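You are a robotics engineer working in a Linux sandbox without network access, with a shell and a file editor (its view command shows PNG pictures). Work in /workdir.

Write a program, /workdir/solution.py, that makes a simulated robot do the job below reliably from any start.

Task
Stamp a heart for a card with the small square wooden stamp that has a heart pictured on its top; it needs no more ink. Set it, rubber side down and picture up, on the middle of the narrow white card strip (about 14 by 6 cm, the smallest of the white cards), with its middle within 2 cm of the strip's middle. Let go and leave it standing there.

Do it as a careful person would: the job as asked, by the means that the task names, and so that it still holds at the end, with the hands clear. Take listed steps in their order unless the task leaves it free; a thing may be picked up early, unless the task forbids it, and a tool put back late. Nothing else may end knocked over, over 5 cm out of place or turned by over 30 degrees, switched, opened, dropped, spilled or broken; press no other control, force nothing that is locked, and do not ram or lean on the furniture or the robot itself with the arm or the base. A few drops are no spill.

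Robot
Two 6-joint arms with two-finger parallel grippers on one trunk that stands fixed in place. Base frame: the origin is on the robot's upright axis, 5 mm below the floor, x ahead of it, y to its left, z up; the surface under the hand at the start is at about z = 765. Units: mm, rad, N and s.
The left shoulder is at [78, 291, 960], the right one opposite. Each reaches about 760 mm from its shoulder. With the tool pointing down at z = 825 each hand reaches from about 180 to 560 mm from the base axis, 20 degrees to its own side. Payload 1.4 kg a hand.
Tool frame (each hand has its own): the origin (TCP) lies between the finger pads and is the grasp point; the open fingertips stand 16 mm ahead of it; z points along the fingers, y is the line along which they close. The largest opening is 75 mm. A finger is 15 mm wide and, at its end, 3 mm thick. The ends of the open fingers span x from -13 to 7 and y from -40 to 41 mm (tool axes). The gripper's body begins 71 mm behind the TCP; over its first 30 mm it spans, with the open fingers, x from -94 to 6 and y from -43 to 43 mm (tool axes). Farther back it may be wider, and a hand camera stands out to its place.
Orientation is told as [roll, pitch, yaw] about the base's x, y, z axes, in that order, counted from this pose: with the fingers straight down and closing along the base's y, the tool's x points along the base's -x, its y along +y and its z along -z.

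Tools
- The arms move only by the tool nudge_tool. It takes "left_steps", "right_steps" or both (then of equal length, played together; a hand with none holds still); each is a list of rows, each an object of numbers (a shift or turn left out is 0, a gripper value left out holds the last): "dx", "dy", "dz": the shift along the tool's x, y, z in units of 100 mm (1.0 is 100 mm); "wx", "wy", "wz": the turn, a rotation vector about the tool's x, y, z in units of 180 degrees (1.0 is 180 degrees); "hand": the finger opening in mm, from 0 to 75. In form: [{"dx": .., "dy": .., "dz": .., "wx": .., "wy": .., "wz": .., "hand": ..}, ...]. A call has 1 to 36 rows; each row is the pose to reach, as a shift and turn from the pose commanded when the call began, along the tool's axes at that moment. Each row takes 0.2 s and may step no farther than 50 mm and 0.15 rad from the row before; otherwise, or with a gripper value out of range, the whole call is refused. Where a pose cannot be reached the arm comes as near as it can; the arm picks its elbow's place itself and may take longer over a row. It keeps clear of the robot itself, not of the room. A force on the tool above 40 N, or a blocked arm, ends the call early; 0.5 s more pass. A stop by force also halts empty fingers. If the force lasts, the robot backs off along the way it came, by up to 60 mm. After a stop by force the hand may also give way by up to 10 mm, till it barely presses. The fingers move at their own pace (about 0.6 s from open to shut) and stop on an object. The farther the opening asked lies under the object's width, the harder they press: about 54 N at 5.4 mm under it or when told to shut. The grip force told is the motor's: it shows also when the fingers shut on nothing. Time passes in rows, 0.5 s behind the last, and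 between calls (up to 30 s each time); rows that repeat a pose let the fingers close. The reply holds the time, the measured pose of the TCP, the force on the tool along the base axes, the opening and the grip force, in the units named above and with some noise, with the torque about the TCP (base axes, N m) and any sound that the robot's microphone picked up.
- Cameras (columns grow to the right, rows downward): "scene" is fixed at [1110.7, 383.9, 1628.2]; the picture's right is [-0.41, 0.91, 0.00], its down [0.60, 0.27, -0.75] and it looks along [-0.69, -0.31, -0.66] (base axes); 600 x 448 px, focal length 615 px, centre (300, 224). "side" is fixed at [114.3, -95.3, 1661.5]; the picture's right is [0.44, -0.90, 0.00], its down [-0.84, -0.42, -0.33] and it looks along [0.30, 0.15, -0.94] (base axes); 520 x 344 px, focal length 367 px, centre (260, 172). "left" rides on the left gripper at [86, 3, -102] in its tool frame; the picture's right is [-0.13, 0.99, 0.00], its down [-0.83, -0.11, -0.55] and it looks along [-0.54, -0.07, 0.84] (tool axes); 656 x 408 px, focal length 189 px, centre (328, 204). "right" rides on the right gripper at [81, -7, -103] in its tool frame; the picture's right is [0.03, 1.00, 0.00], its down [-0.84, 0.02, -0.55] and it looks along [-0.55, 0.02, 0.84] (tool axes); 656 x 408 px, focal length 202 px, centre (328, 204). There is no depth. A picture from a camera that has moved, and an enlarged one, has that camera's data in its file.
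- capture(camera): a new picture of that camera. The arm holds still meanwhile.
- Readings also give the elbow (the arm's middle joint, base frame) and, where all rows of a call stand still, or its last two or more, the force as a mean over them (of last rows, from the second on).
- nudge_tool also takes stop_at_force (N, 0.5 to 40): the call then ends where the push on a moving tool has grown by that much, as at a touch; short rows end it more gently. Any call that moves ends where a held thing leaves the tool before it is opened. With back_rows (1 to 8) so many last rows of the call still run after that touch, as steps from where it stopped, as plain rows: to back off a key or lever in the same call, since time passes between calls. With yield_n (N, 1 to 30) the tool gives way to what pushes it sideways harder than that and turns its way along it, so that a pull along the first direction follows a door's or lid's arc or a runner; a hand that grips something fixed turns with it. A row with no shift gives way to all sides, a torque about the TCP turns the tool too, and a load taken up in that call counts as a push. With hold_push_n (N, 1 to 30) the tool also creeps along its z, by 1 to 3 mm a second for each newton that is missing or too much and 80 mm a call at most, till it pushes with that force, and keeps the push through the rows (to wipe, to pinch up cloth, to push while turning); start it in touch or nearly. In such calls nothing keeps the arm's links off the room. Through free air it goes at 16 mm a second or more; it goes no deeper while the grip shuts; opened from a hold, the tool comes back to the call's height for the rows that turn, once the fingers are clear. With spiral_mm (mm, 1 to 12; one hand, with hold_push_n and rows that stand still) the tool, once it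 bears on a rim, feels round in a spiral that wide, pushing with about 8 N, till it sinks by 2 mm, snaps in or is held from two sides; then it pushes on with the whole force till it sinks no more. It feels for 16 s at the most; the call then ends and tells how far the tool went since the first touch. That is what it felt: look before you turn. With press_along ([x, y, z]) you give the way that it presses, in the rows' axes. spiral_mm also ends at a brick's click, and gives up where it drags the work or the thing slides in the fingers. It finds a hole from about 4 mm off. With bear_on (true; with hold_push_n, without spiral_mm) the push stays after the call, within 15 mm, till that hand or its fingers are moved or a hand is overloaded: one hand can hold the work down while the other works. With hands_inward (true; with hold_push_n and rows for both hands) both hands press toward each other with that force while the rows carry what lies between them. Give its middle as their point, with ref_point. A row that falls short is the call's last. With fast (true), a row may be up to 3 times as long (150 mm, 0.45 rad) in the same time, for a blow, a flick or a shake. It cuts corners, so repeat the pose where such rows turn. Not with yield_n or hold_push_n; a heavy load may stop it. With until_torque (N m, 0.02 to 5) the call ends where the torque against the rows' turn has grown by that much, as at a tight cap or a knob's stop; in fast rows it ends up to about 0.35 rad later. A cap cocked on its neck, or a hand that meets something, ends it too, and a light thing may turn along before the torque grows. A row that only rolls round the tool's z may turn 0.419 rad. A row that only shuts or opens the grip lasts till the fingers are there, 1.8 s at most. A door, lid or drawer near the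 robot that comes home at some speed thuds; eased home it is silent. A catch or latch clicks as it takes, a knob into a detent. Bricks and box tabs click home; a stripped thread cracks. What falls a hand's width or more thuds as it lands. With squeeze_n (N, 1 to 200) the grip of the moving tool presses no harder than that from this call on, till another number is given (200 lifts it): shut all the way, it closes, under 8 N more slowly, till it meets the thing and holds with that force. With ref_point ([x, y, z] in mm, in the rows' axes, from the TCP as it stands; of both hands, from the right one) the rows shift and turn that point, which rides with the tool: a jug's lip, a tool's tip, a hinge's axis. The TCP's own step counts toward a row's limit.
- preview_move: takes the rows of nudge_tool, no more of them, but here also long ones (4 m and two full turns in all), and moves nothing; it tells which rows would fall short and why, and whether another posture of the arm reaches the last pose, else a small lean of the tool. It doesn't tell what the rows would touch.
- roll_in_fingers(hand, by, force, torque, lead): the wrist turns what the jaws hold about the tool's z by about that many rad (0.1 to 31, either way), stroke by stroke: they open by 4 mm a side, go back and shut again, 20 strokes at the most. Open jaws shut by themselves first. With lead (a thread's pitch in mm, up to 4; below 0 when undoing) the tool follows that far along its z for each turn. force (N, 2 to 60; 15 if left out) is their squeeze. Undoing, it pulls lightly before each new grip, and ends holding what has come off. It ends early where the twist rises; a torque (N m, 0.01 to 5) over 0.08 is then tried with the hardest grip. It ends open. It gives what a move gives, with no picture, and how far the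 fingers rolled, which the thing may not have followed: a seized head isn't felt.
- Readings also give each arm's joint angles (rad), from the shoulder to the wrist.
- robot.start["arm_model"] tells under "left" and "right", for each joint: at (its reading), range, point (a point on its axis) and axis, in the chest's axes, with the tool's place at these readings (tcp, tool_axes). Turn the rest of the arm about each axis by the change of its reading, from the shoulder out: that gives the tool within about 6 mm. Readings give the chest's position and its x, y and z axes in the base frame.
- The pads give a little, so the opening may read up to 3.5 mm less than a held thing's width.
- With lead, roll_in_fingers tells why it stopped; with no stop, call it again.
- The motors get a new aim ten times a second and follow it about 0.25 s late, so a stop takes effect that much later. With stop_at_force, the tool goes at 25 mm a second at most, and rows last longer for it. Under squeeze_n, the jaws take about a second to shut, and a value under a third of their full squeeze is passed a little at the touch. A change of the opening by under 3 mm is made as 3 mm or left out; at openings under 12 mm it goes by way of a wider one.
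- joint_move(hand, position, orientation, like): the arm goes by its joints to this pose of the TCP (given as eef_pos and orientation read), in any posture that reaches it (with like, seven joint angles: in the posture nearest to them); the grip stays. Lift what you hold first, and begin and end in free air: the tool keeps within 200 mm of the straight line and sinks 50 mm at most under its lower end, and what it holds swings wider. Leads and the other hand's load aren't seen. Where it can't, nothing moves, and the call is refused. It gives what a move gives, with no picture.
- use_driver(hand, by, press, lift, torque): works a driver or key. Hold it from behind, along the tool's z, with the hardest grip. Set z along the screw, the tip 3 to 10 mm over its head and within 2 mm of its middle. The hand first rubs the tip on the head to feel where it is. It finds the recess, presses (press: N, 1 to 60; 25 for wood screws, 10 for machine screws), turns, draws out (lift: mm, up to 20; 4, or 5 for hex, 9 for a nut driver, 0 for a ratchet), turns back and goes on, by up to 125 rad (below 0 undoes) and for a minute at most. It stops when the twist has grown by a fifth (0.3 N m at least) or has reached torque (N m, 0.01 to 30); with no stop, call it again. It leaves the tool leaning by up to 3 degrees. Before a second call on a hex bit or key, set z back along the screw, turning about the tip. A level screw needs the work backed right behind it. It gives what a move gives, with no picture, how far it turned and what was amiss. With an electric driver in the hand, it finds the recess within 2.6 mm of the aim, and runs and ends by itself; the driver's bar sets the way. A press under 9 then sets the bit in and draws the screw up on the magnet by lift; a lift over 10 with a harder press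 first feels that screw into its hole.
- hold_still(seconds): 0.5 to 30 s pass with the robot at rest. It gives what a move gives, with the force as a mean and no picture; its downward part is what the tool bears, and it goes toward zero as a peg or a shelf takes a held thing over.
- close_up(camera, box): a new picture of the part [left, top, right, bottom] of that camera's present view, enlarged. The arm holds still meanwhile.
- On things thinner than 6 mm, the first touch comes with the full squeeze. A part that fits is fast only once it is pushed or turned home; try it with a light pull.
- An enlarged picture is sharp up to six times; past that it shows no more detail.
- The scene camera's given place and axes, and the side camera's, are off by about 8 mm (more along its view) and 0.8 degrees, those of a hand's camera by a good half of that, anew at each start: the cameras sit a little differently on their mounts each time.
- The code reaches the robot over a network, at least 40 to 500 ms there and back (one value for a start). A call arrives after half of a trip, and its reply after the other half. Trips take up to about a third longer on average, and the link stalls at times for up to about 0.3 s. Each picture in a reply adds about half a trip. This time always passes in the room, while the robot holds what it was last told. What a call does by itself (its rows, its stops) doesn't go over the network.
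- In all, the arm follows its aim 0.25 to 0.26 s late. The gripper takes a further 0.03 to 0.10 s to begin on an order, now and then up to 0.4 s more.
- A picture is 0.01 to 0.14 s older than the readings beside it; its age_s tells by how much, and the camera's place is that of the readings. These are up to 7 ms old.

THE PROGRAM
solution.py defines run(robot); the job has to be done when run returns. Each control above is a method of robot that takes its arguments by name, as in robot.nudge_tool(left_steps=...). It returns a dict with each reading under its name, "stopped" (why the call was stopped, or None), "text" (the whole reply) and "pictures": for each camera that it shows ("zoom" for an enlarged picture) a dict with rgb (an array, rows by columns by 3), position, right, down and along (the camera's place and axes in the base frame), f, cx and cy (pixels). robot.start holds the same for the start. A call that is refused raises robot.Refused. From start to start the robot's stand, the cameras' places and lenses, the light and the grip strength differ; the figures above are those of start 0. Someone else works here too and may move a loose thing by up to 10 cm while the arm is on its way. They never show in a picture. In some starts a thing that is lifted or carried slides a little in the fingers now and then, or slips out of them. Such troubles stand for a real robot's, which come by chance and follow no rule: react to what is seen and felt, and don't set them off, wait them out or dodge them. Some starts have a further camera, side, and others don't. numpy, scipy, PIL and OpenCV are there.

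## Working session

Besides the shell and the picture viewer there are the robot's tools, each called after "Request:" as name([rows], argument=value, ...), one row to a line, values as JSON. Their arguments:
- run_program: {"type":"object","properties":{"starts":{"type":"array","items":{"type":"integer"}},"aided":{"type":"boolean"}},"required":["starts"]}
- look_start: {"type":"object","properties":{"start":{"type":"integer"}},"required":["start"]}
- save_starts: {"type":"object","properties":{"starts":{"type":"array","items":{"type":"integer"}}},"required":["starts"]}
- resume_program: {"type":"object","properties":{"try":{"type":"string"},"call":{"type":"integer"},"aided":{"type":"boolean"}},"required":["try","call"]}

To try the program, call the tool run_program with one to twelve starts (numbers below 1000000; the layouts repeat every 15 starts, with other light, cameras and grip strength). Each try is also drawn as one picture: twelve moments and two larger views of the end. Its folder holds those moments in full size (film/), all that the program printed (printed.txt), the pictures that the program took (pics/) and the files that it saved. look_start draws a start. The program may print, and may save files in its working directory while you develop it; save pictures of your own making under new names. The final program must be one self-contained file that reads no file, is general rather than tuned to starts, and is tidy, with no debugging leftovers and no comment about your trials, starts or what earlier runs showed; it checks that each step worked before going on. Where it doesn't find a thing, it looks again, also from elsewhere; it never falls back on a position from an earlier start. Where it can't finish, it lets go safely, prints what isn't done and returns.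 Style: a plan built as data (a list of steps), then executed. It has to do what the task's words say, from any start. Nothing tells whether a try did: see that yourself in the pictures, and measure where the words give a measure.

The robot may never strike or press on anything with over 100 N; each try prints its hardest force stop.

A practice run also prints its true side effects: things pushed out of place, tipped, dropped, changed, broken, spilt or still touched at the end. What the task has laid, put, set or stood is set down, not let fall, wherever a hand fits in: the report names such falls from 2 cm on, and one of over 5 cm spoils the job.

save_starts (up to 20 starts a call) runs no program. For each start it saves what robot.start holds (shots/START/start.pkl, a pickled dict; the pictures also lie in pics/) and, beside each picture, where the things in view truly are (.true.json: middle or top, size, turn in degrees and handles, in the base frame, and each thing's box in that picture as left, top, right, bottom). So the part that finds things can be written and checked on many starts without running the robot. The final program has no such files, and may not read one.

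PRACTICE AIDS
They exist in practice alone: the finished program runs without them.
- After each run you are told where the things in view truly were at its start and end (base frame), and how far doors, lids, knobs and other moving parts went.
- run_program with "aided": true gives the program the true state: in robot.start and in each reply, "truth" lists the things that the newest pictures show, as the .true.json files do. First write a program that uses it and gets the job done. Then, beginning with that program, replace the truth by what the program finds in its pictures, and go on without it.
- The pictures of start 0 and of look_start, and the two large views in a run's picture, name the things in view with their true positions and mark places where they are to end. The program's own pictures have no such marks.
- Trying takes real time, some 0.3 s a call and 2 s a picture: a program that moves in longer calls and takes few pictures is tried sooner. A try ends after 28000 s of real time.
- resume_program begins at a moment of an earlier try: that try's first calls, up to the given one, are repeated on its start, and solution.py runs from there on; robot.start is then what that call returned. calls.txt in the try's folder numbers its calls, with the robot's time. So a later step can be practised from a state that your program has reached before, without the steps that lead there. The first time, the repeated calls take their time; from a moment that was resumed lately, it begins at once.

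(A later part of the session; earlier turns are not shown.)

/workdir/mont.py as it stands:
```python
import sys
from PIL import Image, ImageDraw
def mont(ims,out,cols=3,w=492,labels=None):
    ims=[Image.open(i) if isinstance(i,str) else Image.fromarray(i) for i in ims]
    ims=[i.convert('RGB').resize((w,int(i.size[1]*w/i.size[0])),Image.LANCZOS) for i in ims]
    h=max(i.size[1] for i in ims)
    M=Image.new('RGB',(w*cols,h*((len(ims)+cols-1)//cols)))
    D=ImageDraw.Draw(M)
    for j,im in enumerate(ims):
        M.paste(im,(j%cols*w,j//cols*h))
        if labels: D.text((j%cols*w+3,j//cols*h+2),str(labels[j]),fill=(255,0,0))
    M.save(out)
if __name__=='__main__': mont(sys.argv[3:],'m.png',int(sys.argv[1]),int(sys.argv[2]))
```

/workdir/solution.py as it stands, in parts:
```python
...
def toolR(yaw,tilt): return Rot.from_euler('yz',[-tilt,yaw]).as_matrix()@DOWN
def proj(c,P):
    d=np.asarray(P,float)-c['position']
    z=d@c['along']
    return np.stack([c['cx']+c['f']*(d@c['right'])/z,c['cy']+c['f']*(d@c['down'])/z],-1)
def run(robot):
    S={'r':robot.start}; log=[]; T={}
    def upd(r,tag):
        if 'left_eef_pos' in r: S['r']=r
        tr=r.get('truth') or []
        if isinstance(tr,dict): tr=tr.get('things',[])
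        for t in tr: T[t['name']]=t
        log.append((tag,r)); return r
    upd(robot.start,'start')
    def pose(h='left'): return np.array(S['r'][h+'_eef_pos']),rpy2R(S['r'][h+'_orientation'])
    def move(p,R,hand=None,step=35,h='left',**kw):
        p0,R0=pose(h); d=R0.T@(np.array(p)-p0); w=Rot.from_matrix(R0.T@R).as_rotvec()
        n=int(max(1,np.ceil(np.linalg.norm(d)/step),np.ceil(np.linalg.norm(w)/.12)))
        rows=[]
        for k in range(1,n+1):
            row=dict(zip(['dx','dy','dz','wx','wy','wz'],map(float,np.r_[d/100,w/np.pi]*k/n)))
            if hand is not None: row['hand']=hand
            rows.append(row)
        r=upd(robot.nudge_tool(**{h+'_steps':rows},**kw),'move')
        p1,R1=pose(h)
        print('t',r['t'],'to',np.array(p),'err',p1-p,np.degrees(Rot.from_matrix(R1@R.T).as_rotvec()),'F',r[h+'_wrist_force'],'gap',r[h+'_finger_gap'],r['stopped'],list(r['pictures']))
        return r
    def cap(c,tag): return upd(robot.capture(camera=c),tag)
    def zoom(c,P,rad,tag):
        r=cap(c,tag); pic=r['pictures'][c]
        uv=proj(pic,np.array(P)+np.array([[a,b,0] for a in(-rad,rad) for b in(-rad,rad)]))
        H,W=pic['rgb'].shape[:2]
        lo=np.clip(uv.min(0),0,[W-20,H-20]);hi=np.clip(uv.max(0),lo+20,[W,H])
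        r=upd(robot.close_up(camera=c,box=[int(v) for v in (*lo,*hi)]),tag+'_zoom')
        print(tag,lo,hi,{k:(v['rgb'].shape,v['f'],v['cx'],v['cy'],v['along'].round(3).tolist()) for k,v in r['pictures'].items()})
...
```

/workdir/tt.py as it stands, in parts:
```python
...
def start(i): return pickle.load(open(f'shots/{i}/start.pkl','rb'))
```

View /workdir/m.png

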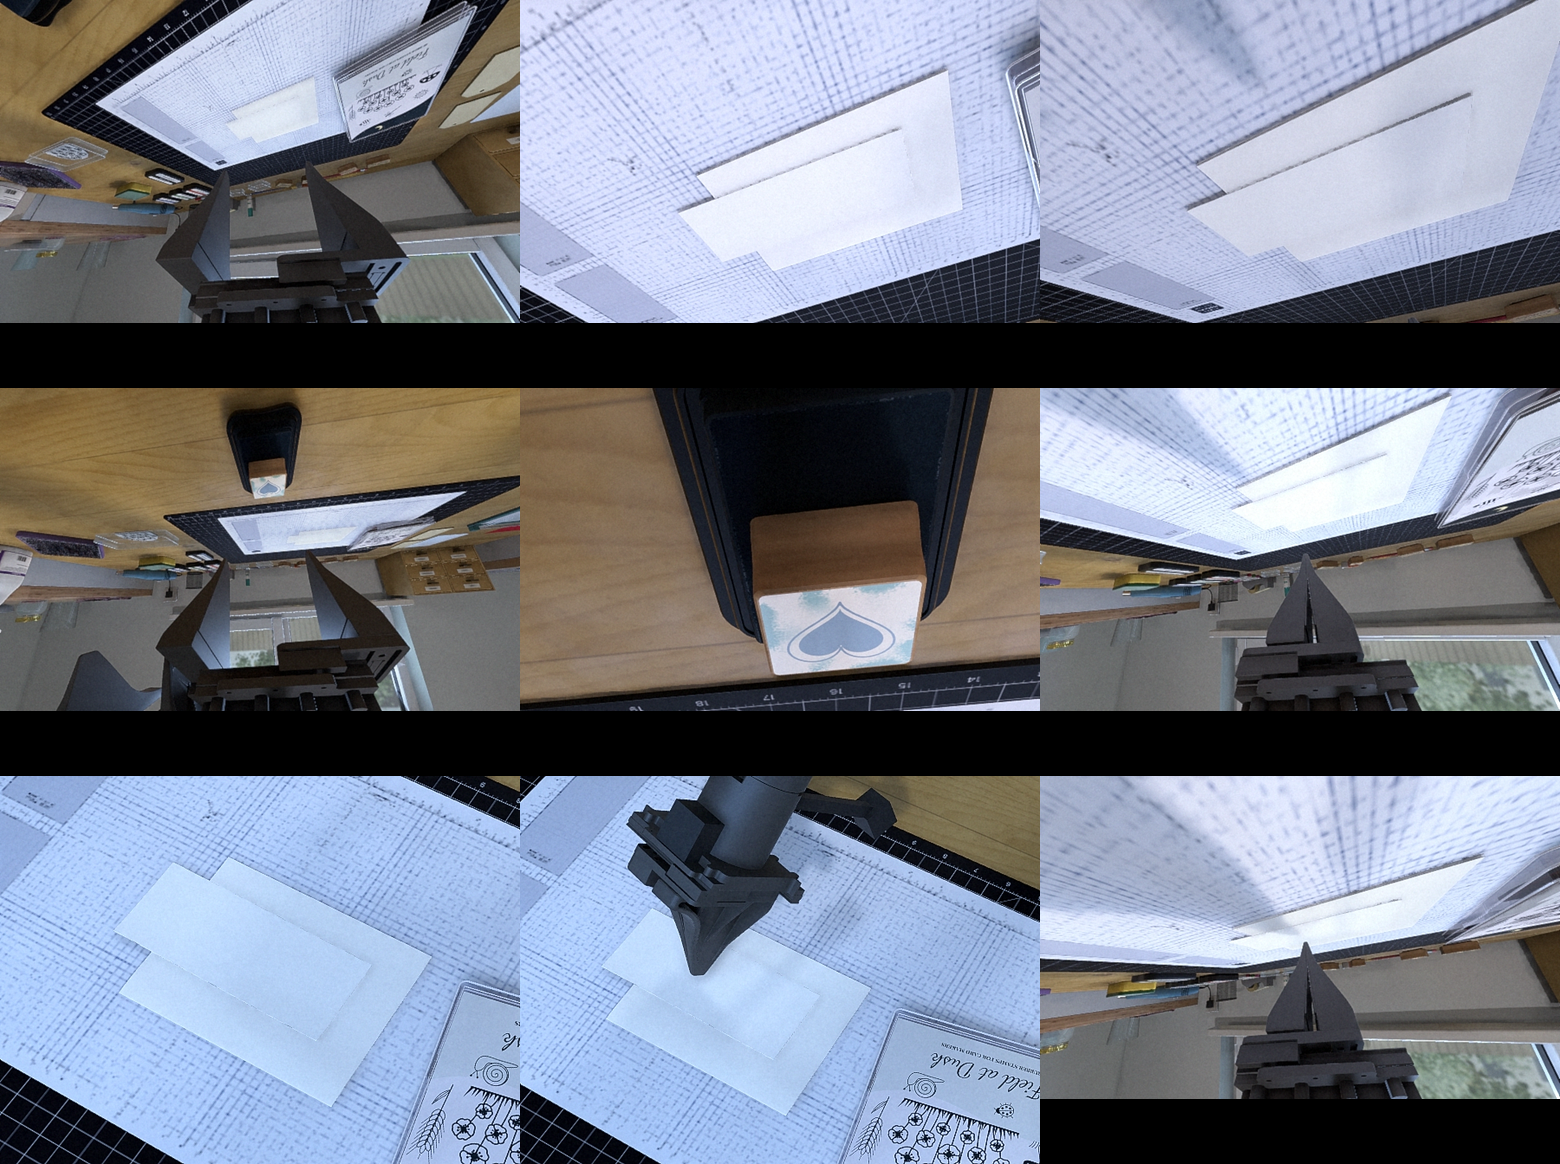

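```bash
cd /workdir; python3 - <<'E'
s=open('solution.py').read()
a=s.index("    def zoom(")
s=s[:a]+'''    MOUNT={}
    for h in ['left','right']:
        p,R=pose(h);c=robot.start['pictures'][h]
        MOUNT[h]=dict(c,position=R.T@(c['position']-p),**{k:R.T@c[k] for k in('right','down','along')})
    def zoom(c,P,rad,tag):
        pic=robot.start['pictures'][c]
        if c in MOUNT:
            p,R=pose(c);m=MOUNT[c]
            pic=dict(m,position=R@m['position']+p,**{k:R@m[k] for k in('right','down','along')})
        a=np.linspace(0,6.28,16)
        uv=proj(pic,np.array(P)+rad*np.c_[np.cos(a),np.sin(a),0*a])
        H,W=pic['rgb'].shape[:2]
        lo=np.clip(uv.min(0),0,[W-20,H-20]);hi=np.clip(uv.max(0),lo+20,[W,H])
        r=robot.close_up(camera=c,box=[int(v) for v in (*lo,*hi)])
        upd(r,tag); r['pose']=pose(); r['T']=dict(T)
        print(tag,[(T[k]['centre'],T[k].get('yaw'),T[k].get('tilt')) for k in('wooden heart stamp','white card strip')])
    ST=lambda:np.array(T['wooden heart stamp']['centre']); SP=lambda:np.array(T['white card strip']['centre'])
    st=ST();sp=SP()
    yaw=np.arctan2(sp[1]-300,sp[0]-60); u=np.array([np.cos(yaw),np.sin(yaw),0]); Z=np.array([0,0,1.])
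    move([320,-380,990],toolR(0,0),h='right')
    move([400,sp[1]*.5+100,980],toolR(0,.2)); cap('left','survey')
    move(sp-90*u+150*Z,toolR(yaw,.45))
    zoom('left',sp,130,'look1')
    move(st+[30,0,100],toolR(0,0)); zoom('left',st,60,'stamp0')
    tilt=np.radians(38)
    st=ST(); R=toolR(np.radians((T['wooden heart stamp']['yaw']+45)%90-45),tilt)
    move(st+90*Z,R);move(st+65*Z,R); zoom('left',st,55,'stamp1')
    st=ST(); R=toolR(np.radians((T['wooden heart stamp']['yaw']+45)%90-45),tilt)
    move(st+50*Z,R);move(st+20*Z,R,step=10);move(st+13*Z,R,step=10); zoom('left',st+5*Z,55,'stamp2')
    move(pose()[0],pose()[1],hand=0,squeeze_n=30)
    move(st+50*Z,R,step=10); zoom('left',pose()[0]-8*Z,45,'held')
    R=toolR(yaw,tilt); sp=SP()
    move(sp+65*Z-30*u,R,step=20); zoom('left',sp,100,'over'); sp=SP()
    for z in [40,30,25,20,15,10]:
        move(sp+z*Z,R,step=10)
    zoom('left',sp+10*Z,75,'down')
    move(pose()[0],pose()[1],hand=75)
    move(sp+60*Z,R,step=15);move(sp-90*u+150*Z,toolR(yaw,.45)); zoom('left',sp,110,'end')
    pickle.dump(log,open('log.pkl','wb'))
'''
s=s.replace(",r['stopped'],list(r['pictures']))",",r['stopped'],[v for k,v in r.items() if 'reach' in k])")
s=s.replace("def run(robot):\n","def run(robot):\n    out=open('out.txt','w')\n    import builtins\n    def print(*a): builtins.print(*a,file=out,flush=True)\n")
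open('solution.py','w').write(s)
E
```

```text
(no output)
```

Request:
run_program(starts=[1,2,3,4,5,6,7,9], aided=true)

```text
start 1: the program ran to its end; ended at 43 s after 30 calls; force stops 0; side effects: none; picture: runs/003_start1/film.png
truly, at the start (base frame, mm): wooden heart stamp middle [299.0, 50.0, 798.0], turned -84.0 degrees; white card strip middle [558.0, 194.0, 774.0], its own corners [[524.0, 261.0, 774.0], [535.0, 122.0, 774.0], [592.0, 126.0, 774.0], [580.0, 266.0, 775.0]], 100% lying open; black ink pad middle [299.0, 50.0, 778.0], turned -84.0 degrees; grid paper middle [541.0, 194.0, 772.0], its own corners [[380.0, 394.0, 772.0], [425.0, -35.0, 772.0], [703.0, -6.0, 772.0], [658.0, 423.0, 772.0]], 100% lying open; long acrylic block middle [503.0, -227.0, 781.0], turned -134.0 degrees; folded white card base middle [557.0, 220.0, 773.0], its own corners [[499.0, 285.0, 774.0], [513.0, 146.0, 774.0], [513.0, 146.0, 772.0], [499.0, 285.0, 772.0]], 52% lying open; poppy field cling stamp middle [502.0, -227.0, 771.0], turned 46.0 degrees; poppy stamp case lid middle [583.0, 402.0, 786.0], turned to -0.0 degrees (shut 0.0, open 184.0); poppy stamp case middle [582.0, 405.0, 779.0], turned -73.0 degrees; black cutting mat middle [604.0, 196.0, 770.0], turned -84.0 degrees
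truly, at the end (base frame, mm): wooden heart stamp middle [299.0, 50.0, 798.0], turned -84.0 degrees; white card strip middle [554.0, 195.0, 774.0], its own corners [[519.0, 261.0, 775.0], [533.0, 122.0, 774.0], [589.0, 128.0, 774.0], [576.0, 267.0, 775.0]], 100% lying open; grid paper middle [541.0, 194.0, 772.0], its own corners [[380.0, 394.0, 772.0], [425.0, -35.0, 772.0], [703.0, -6.0, 772.0], [658.0, 423.0, 772.0]], 100% lying open; folded white card base middle [557.0, 220.0, 773.0], its own corners [[499.0, 285.0, 774.0], [513.0, 146.0, 774.0], [513.0, 146.0, 772.0], [499.0, 285.0, 772.0]], 52% lying open; black cutting mat middle [604.0, 196.0, 770.0], turned -84.0 degrees; dragonfly cling stamp middle [536.0, 345.0, 776.0], turned -73.0 degrees; poppy stamp case lid middle [582.0, 402.0, 786.0], turned to -0.0 degrees (shut 0.0, open 184.0); poppy stamp case middle [582.0, 405.0, 779.0], turned -73.0 degrees; black ink pad middle [299.0, 50.0, 778.0], turned -84.0 degrees; stamp cleaner spray middle [509.0, -546.0, 881.0], turned -24.0 degrees; stamp scrub pad middle [524.0, -412.0, 776.0], turned -95.0 degrees; long acrylic block middle [503.0, -227.0, 781.0], turned -134.0 degrees; poppy field cling stamp middle [502.0, -227.0, 771.0], turned 46.0 degrees; sponge middle [660.0, -300.0, 785.0]; plywood gift tag middle [594.0, 583.0, 771.0], turned 25.0 degrees; wooden fern stamp middle [894.0, 185.0, 780.0], turned -99.0 degrees
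truly, parts that move: poppy stamp case lid turns from 0 (shut) to 184 (open) degrees: -0 at the start, -0 to -0 on the way, -0 at the end; stamp cleaner spray trigger turns from 0 (shut) to 20 (open) degrees: -0 at the start, -0 to -0 on the way, -0 at the end

start 2: the program ran to its end; ended at 31 s after 30 calls; force stops 0; side effects: card base was pushed out of place; strip was pushed out of place; picture: runs/003_start2/film.png
truly, at the start (base frame, mm): wooden heart stamp middle [326.0, -61.0, 797.0], turned -91.0 degrees; white card strip middle [600.0, 50.0, 772.0], its own corners [[574.0, 120.0, 773.0], [569.0, -19.0, 773.0], [626.0, -21.0, 773.0], [631.0, 118.0, 773.0]], 100% lying open; black ink pad middle [326.0, -61.0, 776.0], turned -91.0 degrees; grid paper middle [584.0, 52.0, 771.0], its own corners [[448.0, 271.0, 771.0], [440.0, -161.0, 771.0], [719.0, -166.0, 771.0], [727.0, 265.0, 771.0]], 100% lying open; folded white card base middle [602.0, 76.0, 771.0], its own corners [[553.0, 147.0, 772.0], [550.0, 7.0, 772.0], [550.0, 7.0, 771.0], [553.0, 147.0, 771.0]], 52% lying open; long acrylic block middle [492.0, -361.0, 779.0], turned -56.0 degrees; poppy field cling stamp middle [492.0, -362.0, 769.0], turned 124.0 degrees; black cutting mat middle [646.0, 47.0, 769.0], turned -91.0 degrees; poppy stamp case lid middle [650.0, 253.0, 784.0], turned to -0.0 degrees (shut 0.0, open 184.0); poppy stamp case middle [650.0, 256.0, 777.0], turned -80.0 degrees
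truly, at the end (base frame, mm): wooden heart stamp middle [583.0, 45.0, 783.0], turned -116.0 degrees; white card strip middle [509.0, -20.0, 774.0], its own corners [[528.0, 53.0, 774.0], [444.0, -59.0, 779.0], [490.0, -93.0, 776.0], [573.0, 19.0, 773.0]], 100% lying open; dragonfly cling stamp middle [569.0, 132.0, 774.0], turned -98.0 degrees; folded white card base middle [528.0, 10.0, 772.0], its own corners [[509.0, 94.0, 772.0], [453.0, -34.0, 774.0], [453.0, -34.0, 773.0], [509.0, 94.0, 771.0]], 54% lying open; grid paper middle [515.0, -9.0, 776.0], its own corners [[448.0, 240.0, 772.0], [348.0, -177.0, 768.0], [578.0, -258.0, 771.0], [713.0, 152.0, 771.0]], 98% lying open; poppy stamp case lid middle [635.0, 164.0, 784.0], turned to -0.0 degrees (shut 0.0, open 184.0); black cutting mat middle [646.0, 47.0, 769.0], turned -91.0 degrees; poppy stamp case middle [636.0, 167.0, 777.0], turned -98.0 degrees; long acrylic block middle [492.0, -361.0, 779.0], turned -56.0 degrees; black ink pad middle [325.0, -61.0, 776.0], turned -91.0 degrees; poppy field cling stamp middle [492.0, -362.0, 769.0], turned 124.0 degrees; stamp cleaner spray trigger middle [434.0, -663.0, 948.0], turned to -0.0 degrees (shut 0.0, open 20.0); stamp scrub pad middle [479.0, -544.0, 775.0], turned -50.0 degrees; stamp cleaner spray middle [461.0, -679.0, 880.0], turned -31.0 degrees; plywood gift tag middle [676.0, 418.0, 769.0], turned 3.0 degrees; sponge middle [621.0, -529.0, 784.0]
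truly, parts that move: poppy stamp case lid turns from 0 (shut) to 184 (open) degrees: -0 at the start, -0 to -0 on the way, -0 at the end; stamp cleaner spray trigger turns from 0 (shut) to 20 (open) degrees: -0 at the start, -0 to -0 on the way, -0 at the end

start 3: the program ran to its end; ended at 34 s after 30 calls; force stops 0; side effects: none; picture: runs/003_start3/film.png
truly, at the start (base frame, mm): wooden heart stamp middle [319.0, -10.0, 780.0], turned -94.0 degrees; white card strip middle [599.0, 85.0, 756.0], its own corners [[577.0, 157.0, 756.0], [564.0, 18.0, 756.0], [621.0, 12.0, 756.0], [634.0, 151.0, 757.0]], 100% lying open; black ink pad middle [319.0, -10.0, 760.0], turned -94.0 degrees; long acrylic block middle [469.0, -316.0, 763.0], turned -30.0 degrees; poppy field cling stamp middle [469.0, -316.0, 753.0], turned 150.0 degrees; grid paper middle [583.0, 88.0, 754.0], its own corners [[460.0, 314.0, 754.0], [427.0, -116.0, 754.0], [706.0, -138.0, 754.0], [739.0, 293.0, 754.0]], 100% lying open; folded white card base middle [603.0, 111.0, 755.0], its own corners [[557.0, 185.0, 756.0], [546.0, 46.0, 756.0], [546.0, 46.0, 754.0], [557.0, 185.0, 754.0]], 52% lying open; poppy stamp case lid middle [661.0, 285.0, 768.0], turned to -0.0 degrees (shut 0.0, open 184.0); poppy stamp case middle [660.0, 288.0, 761.0], turned -83.0 degrees; black cutting mat middle [645.0, 79.0, 752.0], turned -94.0 degrees; black ink pad lid middle [650.0, -283.0, 757.0], turned -83.0 degrees
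truly, at the end (base frame, mm): wooden heart stamp middle [319.0, -10.0, 780.0], turned -94.0 degrees; white card strip middle [568.0, 61.0, 756.0], its own corners [[553.0, 135.0, 757.0], [527.0, -2.0, 756.0], [583.0, -13.0, 756.0], [609.0, 124.0, 757.0]], 100% lying open; grid paper middle [555.0, 66.0, 754.0], its own corners [[455.0, 302.0, 754.0], [380.0, -123.0, 754.0], [656.0, -171.0, 754.0], [730.0, 254.0, 754.0]], 100% lying open; folded white card base middle [577.0, 86.0, 755.0], its own corners [[539.0, 164.0, 756.0], [515.0, 27.0, 756.0], [515.0, 27.0, 754.0], [539.0, 164.0, 754.0]], 53% lying open; dragonfly cling stamp middle [590.0, 214.0, 758.0], turned -90.0 degrees; black cutting mat middle [645.0, 79.0, 752.0], turned -94.0 degrees; poppy stamp case lid middle [652.0, 255.0, 768.0], turned to -0.0 degrees (shut 0.0, open 184.0); poppy stamp case middle [652.0, 258.0, 761.0], turned -90.0 degrees; stamp cleaner spray trigger middle [393.0, -617.0, 931.0], turned to -0.0 degrees (shut 0.0, open 20.0); black ink pad middle [319.0, -10.0, 760.0], turned -94.0 degrees; long acrylic block middle [469.0, -316.0, 763.0], turned -30.0 degrees; poppy field cling stamp middle [469.0, -316.0, 753.0], turned 150.0 degrees; stamp scrub pad middle [445.0, -506.0, 758.0], turned -113.0 degrees; stamp cleaner spray middle [418.0, -634.0, 863.0], turned -34.0 degrees; sponge middle [591.0, -399.0, 767.0]; plywood gift tag middle [709.0, 452.0, 753.0], turned -1.0 degrees
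truly, parts that move: poppy stamp case lid turns from 0 (shut) to 184 (open) degrees: -0 at the start, -0 to -0 on the way, -0 at the end; stamp cleaner spray trigger turns from 0 (shut) to 20 (open) degrees: -0 at the start, -0 to -0 on the way, -0 at the end

start 4: the program ran to its end; ended at 38 s after 30 calls; force stops 0; side effects: grid sheet was pushed out of place; card base was pushed out of place; strip was pushed out of place; picture: runs/003_start4/film.png
truly, at the start (base frame, mm): wooden heart stamp middle [343.0, 0.0, 784.0], turned -86.0 degrees; white card strip middle [608.0, 132.0, 760.0], its own corners [[577.0, 201.0, 760.0], [582.0, 61.0, 760.0], [639.0, 64.0, 760.0], [634.0, 203.0, 760.0]], 100% lying open; black ink pad middle [343.0, 0.0, 764.0], turned -86.0 degrees; grid paper middle [591.0, 134.0, 758.0], its own corners [[439.0, 341.0, 758.0], [465.0, -90.0, 758.0], [744.0, -74.0, 758.0], [718.0, 357.0, 758.0]], 100% lying open; dragonfly cling stamp middle [592.0, 284.0, 761.0], turned -76.0 degrees; folded white card base middle [608.0, 159.0, 759.0], its own corners [[553.0, 226.0, 759.0], [561.0, 86.0, 759.0], [561.0, 86.0, 758.0], [553.0, 226.0, 758.0]], 52% lying open; black cutting mat middle [654.0, 133.0, 756.0], turned -87.0 degrees; poppy stamp case lid middle [642.0, 339.0, 772.0], turned to -0.0 degrees (shut 0.0, open 184.0); poppy stamp case middle [641.0, 342.0, 764.0], turned -76.0 degrees; long acrylic block middle [529.0, -285.0, 766.0], turned -121.0 degrees; poppy field cling stamp middle [528.0, -285.0, 756.0], turned 59.0 degrees
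truly, at the end (base frame, mm): wooden heart stamp middle [607.0, 127.0, 770.0], turned -118.0 degrees; white card strip middle [561.0, 53.0, 760.0], its own corners [[514.0, 112.0, 760.0], [553.0, -22.0, 759.0], [608.0, -6.0, 760.0], [569.0, 128.0, 761.0]], 100% lying open; grid paper middle [531.0, 81.0, 763.0], its own corners [[430.0, 318.0, 758.0], [379.0, -109.0, 755.0], [629.0, -157.0, 758.0], [705.0, 268.0, 758.0]], 100% lying open; folded white card base middle [553.0, 100.0, 759.0], its own corners [[504.0, 172.0, 759.0], [499.0, 32.0, 760.0], [499.0, 32.0, 759.0], [504.0, 172.0, 758.0]], 53% lying open; dragonfly cling stamp middle [566.0, 228.0, 761.0], turned -89.0 degrees; black cutting mat middle [654.0, 133.0, 756.0], turned -87.0 degrees; poppy stamp case lid middle [627.0, 270.0, 772.0], turned to -0.0 degrees (shut 0.0, open 184.0); poppy stamp case middle [627.0, 273.0, 764.0], turned -89.0 degrees; black ink pad middle [343.0, 0.0, 764.0], turned -86.0 degrees; stamp cleaner spray trigger middle [499.0, -591.0, 935.0], turned to -0.0 degrees (shut 0.0, open 20.0); long acrylic block middle [529.0, -285.0, 766.0], turned -121.0 degrees; poppy field cling stamp middle [528.0, -285.0, 756.0], turned 59.0 degrees; stamp scrub pad middle [537.0, -482.0, 762.0], turned -33.0 degrees; stamp cleaner spray middle [526.0, -605.0, 867.0], turned -26.0 degrees; plywood gift tag middle [667.0, 511.0, 757.0], turned 7.0 degrees; sponge middle [701.0, -399.0, 771.0]
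truly, parts that move: poppy stamp case lid turns from 0 (shut) to 184 (open) degrees: -0 at the start, -0 to -0 on the way, -0 at the end; stamp cleaner spray trigger turns from 0 (shut) to 20 (open) degrees: -0 at the start, -0 to -0 on the way, -0 at the end

start 5: the program ran to its end; ended at 36 s after 30 calls; force stops 0; side effects: none; picture: runs/003_start5/film.png
truly, at the start (base frame, mm): wooden heart stamp middle [365.0, 20.0, 783.0], turned -91.0 degrees; white card strip middle [640.0, 129.0, 758.0], its own corners [[615.0, 200.0, 759.0], [609.0, 61.0, 758.0], [666.0, 58.0, 759.0], [672.0, 198.0, 759.0]], 100% lying open; black ink pad middle [365.0, 20.0, 762.0], turned -91.0 degrees; long acrylic block middle [530.0, -271.0, 765.0], turned -41.0 degrees; poppy field cling stamp middle [530.0, -272.0, 755.0], turned 139.0 degrees; grid paper middle [624.0, 132.0, 756.0], its own corners [[489.0, 351.0, 756.0], [479.0, -81.0, 756.0], [758.0, -87.0, 756.0], [768.0, 344.0, 756.0]], 100% lying open; folded white card base middle [643.0, 156.0, 757.0], its own corners [[593.0, 227.0, 758.0], [590.0, 87.0, 758.0], [589.0, 87.0, 757.0], [593.0, 227.0, 757.0]], 52% lying open; poppy stamp case lid middle [691.0, 333.0, 770.0], turned to -0.0 degrees (shut 0.0, open 184.0); poppy stamp case middle [691.0, 336.0, 763.0], turned -80.0 degrees; black cutting mat middle [686.0, 126.0, 755.0], turned -91.0 degrees; black ink pad lid middle [712.0, -236.0, 760.0], turned -86.0 degrees
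truly, at the end (base frame, mm): wooden heart stamp middle [645.0, 126.0, 770.0], turned -95.0 degrees; white card strip middle [640.0, 129.0, 758.0], its own corners [[607.0, 197.0, 759.0], [616.0, 58.0, 759.0], [673.0, 61.0, 759.0], [664.0, 201.0, 759.0]], 100% lying open; grid paper middle [624.0, 132.0, 756.0], its own corners [[489.0, 351.0, 756.0], [479.0, -80.0, 756.0], [758.0, -87.0, 756.0], [769.0, 345.0, 756.0]], 100% lying open; folded white card base middle [643.0, 156.0, 757.0], its own corners [[593.0, 228.0, 758.0], [589.0, 88.0, 758.0], [589.0, 88.0, 757.0], [593.0, 228.0, 757.0]], 52% lying open; black cutting mat middle [686.0, 126.0, 755.0], turned -91.0 degrees; dragonfly cling stamp middle [637.0, 283.0, 760.0], turned -81.0 degrees; stamp cleaner spray trigger middle [471.0, -583.0, 934.0], turned to -0.0 degrees (shut 0.0, open 20.0); poppy stamp case lid middle [691.0, 333.0, 770.0], turned to -0.0 degrees (shut 0.0, open 184.0); black ink pad middle [365.0, 19.0, 762.0], turned -91.0 degrees; poppy stamp case middle [691.0, 336.0, 763.0], turned -81.0 degrees; stamp scrub pad middle [529.0, -458.0, 761.0], turned -106.0 degrees; long acrylic block middle [530.0, -271.0, 765.0], turned -41.0 degrees; poppy field cling stamp middle [530.0, -272.0, 755.0], turned 139.0 degrees; stamp cleaner spray middle [497.0, -598.0, 866.0], turned -31.0 degrees; plywood gift tag middle [713.0, 506.0, 755.0], turned 10.0 degrees; sponge middle [704.0, -352.0, 770.0]
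truly, parts that move: poppy stamp case lid turns from 0 (shut) to 184 (open) degrees: -0 at the start, -0 to -0 on the way, -0 at the end; stamp cleaner spray trigger turns from 0 (shut) to 20 (open) degrees: -0 at the start, -0 to -0 on the way, -0 at the end

start 6: the program ran to its end; ended at 33 s after 30 calls; force stops 0; side effects: none; picture: runs/003_start6/film.png
truly, at the start (base frame, mm): wooden heart stamp middle [285.0, 14.0, 797.0], turned -86.0 degrees; white card strip middle [550.0, 146.0, 773.0], its own corners [[519.0, 214.0, 773.0], [524.0, 75.0, 773.0], [581.0, 77.0, 773.0], [576.0, 217.0, 774.0]], 100% lying open; black ink pad middle [285.0, 14.0, 777.0], turned -86.0 degrees; grid paper middle [533.0, 147.0, 771.0], its own corners [[381.0, 354.0, 771.0], [407.0, -77.0, 771.0], [686.0, -60.0, 771.0], [660.0, 371.0, 771.0]], 100% lying open; long acrylic block middle [481.0, -264.0, 780.0], turned -72.0 degrees; folded white card base middle [550.0, 172.0, 772.0], its own corners [[495.0, 239.0, 773.0], [503.0, 100.0, 773.0], [503.0, 100.0, 771.0], [495.0, 239.0, 771.0]], 52% lying open; poppy field cling stamp middle [481.0, -265.0, 770.0], turned 108.0 degrees; poppy stamp case lid middle [584.0, 353.0, 785.0], turned to -0.0 degrees (shut 0.0, open 184.0); poppy stamp case middle [583.0, 356.0, 778.0], turned -76.0 degrees; black cutting mat middle [596.0, 146.0, 769.0], turned -87.0 degrees; plywood gift tag middle [578.0, 521.0, 770.0], turned 4.0 degrees; black ink pad lid middle [662.0, -218.0, 774.0], turned -83.0 degrees; stamp scrub pad middle [472.0, -446.0, 775.0], turned -80.0 degrees
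truly, at the end (base frame, mm): wooden heart stamp middle [285.0, 14.0, 797.0], turned -86.0 degrees; white card strip middle [549.0, 146.0, 773.0], its own corners [[519.0, 214.0, 774.0], [523.0, 75.0, 773.0], [580.0, 77.0, 773.0], [576.0, 216.0, 774.0]], 100% lying open; grid paper middle [534.0, 147.0, 771.0], its own corners [[381.0, 354.0, 771.0], [408.0, -77.0, 771.0], [686.0, -60.0, 771.0], [660.0, 371.0, 771.0]], 100% lying open; folded white card base middle [551.0, 172.0, 772.0], its own corners [[495.0, 239.0, 773.0], [503.0, 100.0, 773.0], [503.0, 100.0, 771.0], [495.0, 239.0, 771.0]], 52% lying open; black cutting mat middle [596.0, 146.0, 769.0], turned -87.0 degrees; dragonfly cling stamp middle [534.0, 298.0, 775.0], turned -76.0 degrees; stamp cleaner spray trigger middle [441.0, -577.0, 948.0], turned to -0.0 degrees (shut 0.0, open 20.0); poppy stamp case lid middle [584.0, 353.0, 785.0], turned to -0.0 degrees (shut 0.0, open 184.0); poppy stamp case middle [583.0, 356.0, 778.0], turned -76.0 degrees; stamp scrub pad middle [472.0, -446.0, 775.0], turned -80.0 degrees; black ink pad middle [285.0, 14.0, 777.0], turned -86.0 degrees; long acrylic block middle [481.0, -264.0, 780.0], turned -72.0 degrees; poppy field cling stamp middle [481.0, -265.0, 770.0], turned 108.0 degrees; stamp cleaner spray middle [468.0, -591.0, 880.0], turned -26.0 degrees; plywood gift tag middle [578.0, 521.0, 770.0], turned 4.0 degrees; sponge middle [663.0, -344.0, 784.0]
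truly, parts that move: poppy stamp case lid turns from 0 (shut) to 184 (open) degrees: -0 at the start, -0 to -0 on the way, -0 at the end; stamp cleaner spray trigger turns from 0 (shut) to 20 (open) degrees: -0 at the start, -0 to -0 on the way, -0 at the end

start 7: the program ran to its end; ended at 34 s after 30 calls; force stops 0; side effects: none; picture: runs/003_start7/film.png
truly, at the start (base frame, mm): wooden heart stamp middle [300.0, -40.0, 797.0], turned -89.0 degrees; white card strip middle [570.0, 79.0, 773.0], its own corners [[542.0, 149.0, 773.0], [541.0, 10.0, 773.0], [598.0, 9.0, 773.0], [599.0, 149.0, 774.0]], 100% lying open; black ink pad middle [300.0, -40.0, 777.0], turned -89.0 degrees; long acrylic block middle [460.0, -322.0, 779.0], turned -143.0 degrees; poppy field cling stamp middle [459.0, -322.0, 770.0], turned 37.0 degrees; grid paper middle [554.0, 81.0, 771.0], its own corners [[411.0, 295.0, 771.0], [417.0, -136.0, 771.0], [696.0, -133.0, 771.0], [690.0, 299.0, 771.0]], 100% lying open; folded white card base middle [572.0, 106.0, 772.0], its own corners [[520.0, 175.0, 773.0], [521.0, 36.0, 773.0], [521.0, 36.0, 771.0], [520.0, 175.0, 771.0]], 52% lying open; black cutting mat middle [616.0, 78.0, 769.0], turned -89.0 degrees; black ink pad lid middle [651.0, -286.0, 774.0], turned -84.0 degrees
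truly, at the end (base frame, mm): wooden heart stamp middle [300.0, -40.0, 797.0], turned -89.0 degrees; white card strip middle [553.0, 51.0, 773.0], its own corners [[533.0, 124.0, 773.0], [517.0, -15.0, 773.0], [574.0, -21.0, 773.0], [590.0, 118.0, 774.0]], 100% lying open; grid paper middle [546.0, 70.0, 771.0], its own corners [[409.0, 287.0, 771.0], [405.0, -145.0, 771.0], [684.0, -148.0, 771.0], [688.0, 284.0, 771.0]], 100% lying open; folded white card base middle [564.0, 92.0, 772.0], its own corners [[514.0, 163.0, 773.0], [512.0, 23.0, 773.0], [512.0, 23.0, 771.0], [514.0, 163.0, 771.0]], 53% lying open; dragonfly cling stamp middle [557.0, 220.0, 775.0], turned -80.0 degrees; black cutting mat middle [616.0, 78.0, 769.0], turned -89.0 degrees; poppy stamp case lid middle [611.0, 271.0, 785.0], turned to -0.0 degrees (shut 0.0, open 184.0); poppy stamp case middle [610.0, 274.0, 777.0], turned -80.0 degrees; long acrylic block middle [460.0, -322.0, 779.0], turned -143.0 degrees; poppy field cling stamp middle [459.0, -322.0, 770.0], turned 37.0 degrees; stamp cleaner spray trigger middle [428.0, -638.0, 948.0], turned to -0.0 degrees (shut 0.0, open 20.0); black ink pad middle [300.0, -40.0, 777.0], turned -89.0 degrees; stamp scrub pad middle [463.0, -522.0, 775.0], turned -93.0 degrees; stamp cleaner spray middle [454.0, -653.0, 880.0], turned -29.0 degrees; sponge middle [619.0, -426.0, 784.0]; black ink pad lid middle [651.0, -286.0, 774.0], turned -84.0 degrees
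truly, parts that move: poppy stamp case lid turns from 0 (shut) to 184 (open) degrees: -0 at the start, -0 to -0 on the way, -0 at the end; stamp cleaner spray trigger turns from 0 (shut) to 20 (open) degrees: -0 at the start, -0 to -0 on the way, -0 at the end

start 9: the program ran to its end; ended at 32 s after 30 calls; force stops 0; side effects: none; picture: runs/003_start9/film.png
truly, at the start (base frame, mm): wooden heart stamp middle [334.0, -82.0, 780.0], turned -96.0 degrees; white card strip middle [617.0, 4.0, 755.0], its own corners [[598.0, 77.0, 756.0], [580.0, -62.0, 755.0], [636.0, -69.0, 756.0], [654.0, 70.0, 756.0]], 100% lying open; black ink pad middle [334.0, -82.0, 759.0], turned -96.0 degrees; grid paper middle [601.0, 8.0, 753.0], its own corners [[485.0, 238.0, 753.0], [439.0, -192.0, 753.0], [717.0, -222.0, 753.0], [763.0, 208.0, 753.0]], 100% lying open; folded white card base middle [622.0, 30.0, 754.0], its own corners [[579.0, 105.0, 755.0], [563.0, -33.0, 755.0], [563.0, -33.0, 754.0], [578.0, 105.0, 754.0]], 52% lying open; long acrylic block middle [463.0, -394.0, 762.0], turned -146.0 degrees; poppy field cling stamp middle [463.0, -394.0, 752.0], turned 34.0 degrees; black cutting mat middle [663.0, -3.0, 752.0], turned -96.0 degrees; poppy stamp case lid middle [685.0, 202.0, 767.0], turned to -0.0 degrees (shut 0.0, open 184.0); poppy stamp case middle [685.0, 206.0, 760.0], turned -85.0 degrees
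truly, at the end (base frame, mm): wooden heart stamp middle [624.0, -5.0, 767.0], turned -118.0 degrees; white card strip middle [625.0, 20.0, 755.0], its own corners [[602.0, 92.0, 756.0], [591.0, -47.0, 755.0], [647.0, -52.0, 756.0], [659.0, 87.0, 756.0]], 100% lying open; grid paper middle [608.0, 17.0, 753.0], its own corners [[488.0, 245.0, 753.0], [449.0, -185.0, 753.0], [728.0, -210.0, 753.0], [767.0, 220.0, 753.0]], 100% lying open; folded white card base middle [629.0, 41.0, 754.0], its own corners [[585.0, 116.0, 755.0], [571.0, -23.0, 755.0], [571.0, -23.0, 754.0], [585.0, 116.0, 754.0]], 52% lying open; black cutting mat middle [663.0, -3.0, 752.0], turned -96.0 degrees; dragonfly cling stamp middle [632.0, 167.0, 757.0], turned -84.0 degrees; poppy stamp case lid middle [689.0, 213.0, 767.0], turned to -0.0 degrees (shut 0.0, open 184.0); long acrylic block middle [463.0, -394.0, 762.0], turned -146.0 degrees; poppy stamp case middle [688.0, 216.0, 760.0], turned -84.0 degrees; poppy field cling stamp middle [463.0, -394.0, 752.0], turned 34.0 degrees; black ink pad middle [334.0, -82.0, 759.0], turned -96.0 degrees; stamp cleaner spray trigger middle [389.0, -691.0, 931.0], turned to -0.0 degrees (shut 0.0, open 20.0); stamp scrub pad middle [444.0, -578.0, 758.0], turned -117.0 degrees; stamp cleaner spray middle [414.0, -709.0, 863.0], turned -36.0 degrees; plywood gift tag middle [739.0, 368.0, 752.0], turned -3.0 degrees; black ink pad lid middle [664.0, -374.0, 757.0], turned -65.0 degrees
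truly, parts that move: poppy stamp case lid turns from 0 (shut) to 184 (open) degrees: -0 at the start, -0 to -0 on the way, -0 at the end; stamp cleaner spray trigger turns from 0 (shut) to 20 (open) degrees: -0 at the start, -0 to -0 on the way, -0 at the end
```

```bash
cd /workdir; for i in 3 4; do tail -n +4 runs/003_start$i/out.txt | cut -c1-150; echo; done; python3 -c "
import pickle
from mont import mont
ims=[];lab=[]
for i in [1,2,3,4,5,6,7,9]:
    L=pickle.load(open(f'runs/003_start{i}/log.pkl','rb'))
    for t,r in L:
        if t in('stamp0','stamp2','look1','down'): ims.append(r['pictures']['zoom']['rgb']);lab.append(f'{i} {t}')
mont(ims,'m.png',4,380,lab)
"
```

```text
look1 [([319.0, -10.0, 780.0], -94.0, 0), ([599.0, 85.0, 756.0], None, None)]
t 8.0 to [349. -10. 880.] err [ 0.9  1.  -0.4] [-0.4 -0.4 -1. ] F [-6.5, 7.2, -1.1] gap 75.0 None []
stamp0 [([319.0, -10.0, 780.0], -94.0, 0), ([599.0, 85.0, 756.0], None, None)]
t 10.1 to [319. -10. 870.] err [-1.5  1.8 -5. ] [0.8 1.2 0.4] F [3.8, -6.8, -1.0] gap 75.0 None []
t 11.0 to [319. -10. 845.] err [ 2.  -4.8  9.5] [-1.3 -0.5  0.4] F [0.4, -0.6, 2.5] gap 75.0 None []
stamp1 [([319.0, -10.0, 780.0], -94.0, 0), ([599.0, 85.0, 756.0], None, None)]
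t 12.1 to [319. -10. 830.] err [-1.3  2.  -0.1] [ 0.2  0.1 -0.1] F [-0.6, 1.3, 1.6] gap 75.0 None []
t 13.0 to [319. -10. 800.] err [-1.5  1.9 30. ] [ 0.2  0.1 -0.1] F [-0.9, -0.5, 1.8] gap 75.0 None ["row 1 (row 1: the arm would meet the robot's body
t 13.8 to [319. -10. 793.] err [-1.5  1.9 37. ] [ 0.2  0.1 -0.1] F [-0.6, -0.4, 1.8] gap 75.0 None ["row 1 (row 1: the arm would meet the robot's body
stamp2 [([319.0, -10.0, 780.0], -94.0, 0), ([599.0, 85.0, 756.0], None, None)]
t 17.7 to [317.5  -8.1 830. ] err [ 0.7  0.3 -0.5] [ 0.1 -0.3 -0. ] F [0.2, 0.1, 0.9] gap 0.0 None []
t 18.6 to [319. -10. 830.] err [-0.3  1.7 -0.5] [ 0.2 -0.3 -0.2] F [0.2, -0.4, 1.6] gap 0.0 None []
held [([319.0, -10.0, 780.0], -94.0, 0), ([599.0, 85.0, 756.0], None, None)]
t 22.5 to [571.1  96.1 821. ] err [-0.7 -1.2  2.8] [ 0.1 -0.   0.5] F [-9.8, 2.9, 1.2] gap 0.0 None []
over [([319.0, -10.0, 780.0], -94.0, 0), ([599.0, 85.0, 756.0], None, None)]
t 24.4 to [599.  85. 796.] err [-1.7 -0.7 -0.2] [-0.1 -0.4 -0. ] F [-6.3, 3.0, 2.9] gap 0.0 None []
t 25.4 to [599.  85. 786.] err [-0.4  0.3 -1.8] [ 0.4  0.3 -0.3] F [-7.5, 3.6, 1.8] gap 0.0 None []
t 26.3 to [599.  85. 781.] err [1.2 0.  1.3] [ 0.   0.  -0.3] F [-2.0, 0.4, 3.4] gap 0.0 None []
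t 27.2 to [599.  85. 776.] err [ 1.9 -0.7  2.5] [-0.2 -0.2 -0. ] F [-1.8, 0.3, 2.6] gap 0.0 None []
t 28.0 to [599.  85. 771.] err [ 5.  -1.7  6.9] [-0.6 -1.2 -0. ] F [-1.6, 0.6, 3.2] gap 0.0 None []
t 29.1 to [599.  85. 766.] err [ 5.3 -2.1 11.2] [-0.7 -1.4  0. ] F [-4.5, 2.2, 6.1] gap 0.0 None []
down [([319.0, -10.0, 780.0], -94.0, 0), ([604.0, 83.0, 756.0], None, None)]
t 30.8 to [604.3  82.9 777.2] err [4.4 1.3 1. ] [-0.1 -0.9  0.5] F [-0.6, 0.4, 4.5] gap 74.5 None []
t 32.2 to [599.  85. 816.] err [-13.7   6.7 -36.2] [1.6 4.3 0.2] F [-4.1, 2.5, -1.7] gap 74.7 None []
t 33.9 to [515.4 118.3 906. ] err [-1.9 -0.4 -0.8] [ 0.1  0.9 -0.1] F [5.0, -1.9, -1.8] gap 74.7 None []
end [([319.0, -10.0, 780.0], -94.0, 0), ([568.0, 61.0, 756.0], None, None)]

look1 [([343.0, 0.0, 784.0], -86.0, 0), ([608.0, 132.0, 760.0], None, None)]
t 8.8 to [373.   0. 884.] err [1.9 2.5 2.8] [ 0.1 -0.6 -0.3] F [-5.2, 5.5, -1.1] gap 75.0 None []
stamp0 [([343.0, 0.0, 784.0], -86.0, 0), ([608.0, 132.0, 760.0], None, None)]
t 11.1 to [343.   0. 874.] err [ 1.5  0.1 -7.9] [-0.   1.5  0.1] F [2.5, -3.4, -0.9] gap 75.0 None []
t 12.2 to [343.   0. 849.] err [0.3 0.2 5. ] [-0.7 -0.7  0.1] F [-0.3, 1.9, -0.2] gap 75.0 None []
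stamp1 [([343.0, 0.0, 784.0], -86.0, 0), ([608.0, 132.0, 760.0], None, None)]
t 13.4 to [343.   0. 834.] err [ 0.1 -0.7  2.4] [ 0.  -0.5  0.1] F [-1.2, 3.8, 1.7] gap 75.0 None []
t 15.0 to [343.   0. 804.] err [ 0.2 -1.3  0.1] [-0.1 -0.2  0.1] F [-1.5, 2.4, 2.4] gap 75.0 None []
t 15.9 to [343.   0. 797.] err [0.2 0.5 0.1] [-0.1 -0.2  0.2] F [-0.2, -0.9, 2.1] gap 75.0 None []
stamp2 [([343.0, 0.0, 784.0], -86.0, 0), ([608.0, 132.0, 760.0], None, None)]
t 18.8 to [343.2   0.5 797.1] err [-1.4 -0.1 -2. ] [ 0.4  0.3 -0.5] F [-1.6, 2.4, 1.5] gap 34.5 None []
t 20.4 to [343.   0. 834.] err [-2.2  4.  -9.5] [1.4 1.  0. ] F [-0.3, -0.1, -3.8] gap 34.2 None []
held [([342.0, 3.0, 804.0], -85.0, 4), ([608.0, 132.0, 760.0], None, None)]
t 24.3 to [579.3 140.8 825. ] err [ 0.7 -2.1  9.6] [-1.2 -0.9  0.3] F [-6.7, 1.8, 0.6] gap 34.0 None []
over [([579.0, 136.0, 815.0], -105.0, 4), ([608.0, 132.0, 760.0], None, None)]
t 26.4 to [608. 132. 800.] err [ 0.4 -1.5  0.8] [-0.1  0.1 -0.4] F [-8.0, 2.2, -0.4] gap 34.0 None []
t 27.5 to [608. 132. 790.] err [1.7 0.  3.6] [ 0.1 -0.   0. ] F [-4.3, 2.9, 1.2] gap 34.0 None []
t 28.5 to [608. 132. 785.] err [ 4.2 -1.2  5.8] [-0.2 -1.  -0.1] F [4.3, -0.7, 1.7] gap 34.0 None []
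t 29.6 to [608. 132. 780.] err [8.4 2.  9.7] [ 0.  -2.3  0.5] F [0.0, 0.4, 3.0] gap 34.0 None []
t 30.9 to [608. 132. 775.] err [10.5  2.3 13.7] [-0.  -2.5  0.5] F [-8.0, 2.8, 5.9] gap 34.0 None []
t 32.2 to [608. 132. 770.] err [11.   1.5 16.9] [-0.3 -3.   0.5] F [-0.7, 2.3, 8.6] gap 34.0 None []
down [([620.0, 135.0, 770.0], -104.0, 3), ([593.0, 69.0, 760.0], None, None)]
t 34.2 to [619.  133.5 786.9] err [ -7.7  -2.  -13.7] [-0.4  2.  -0.2] F [-2.6, 3.2, 7.4] gap 74.5 None []
t 35.7 to [608. 132. 820.] err [-23.6   2.2 -43.8] [ 0.9  6.8 -0.4] F [-0.8, 0.3, -2.5] gap 74.5 None []
t 37.5 to [522.  158.4 910. ] err [-1.5 -2.7 -1. ] [ 0.   1.1 -0.6] F [4.9, -1.4, -0.8] gap 74.5 None []
end [([607.0, 127.0, 770.0], -118.0, 4), ([561.0, 53.0, 760.0], None, None)]
```

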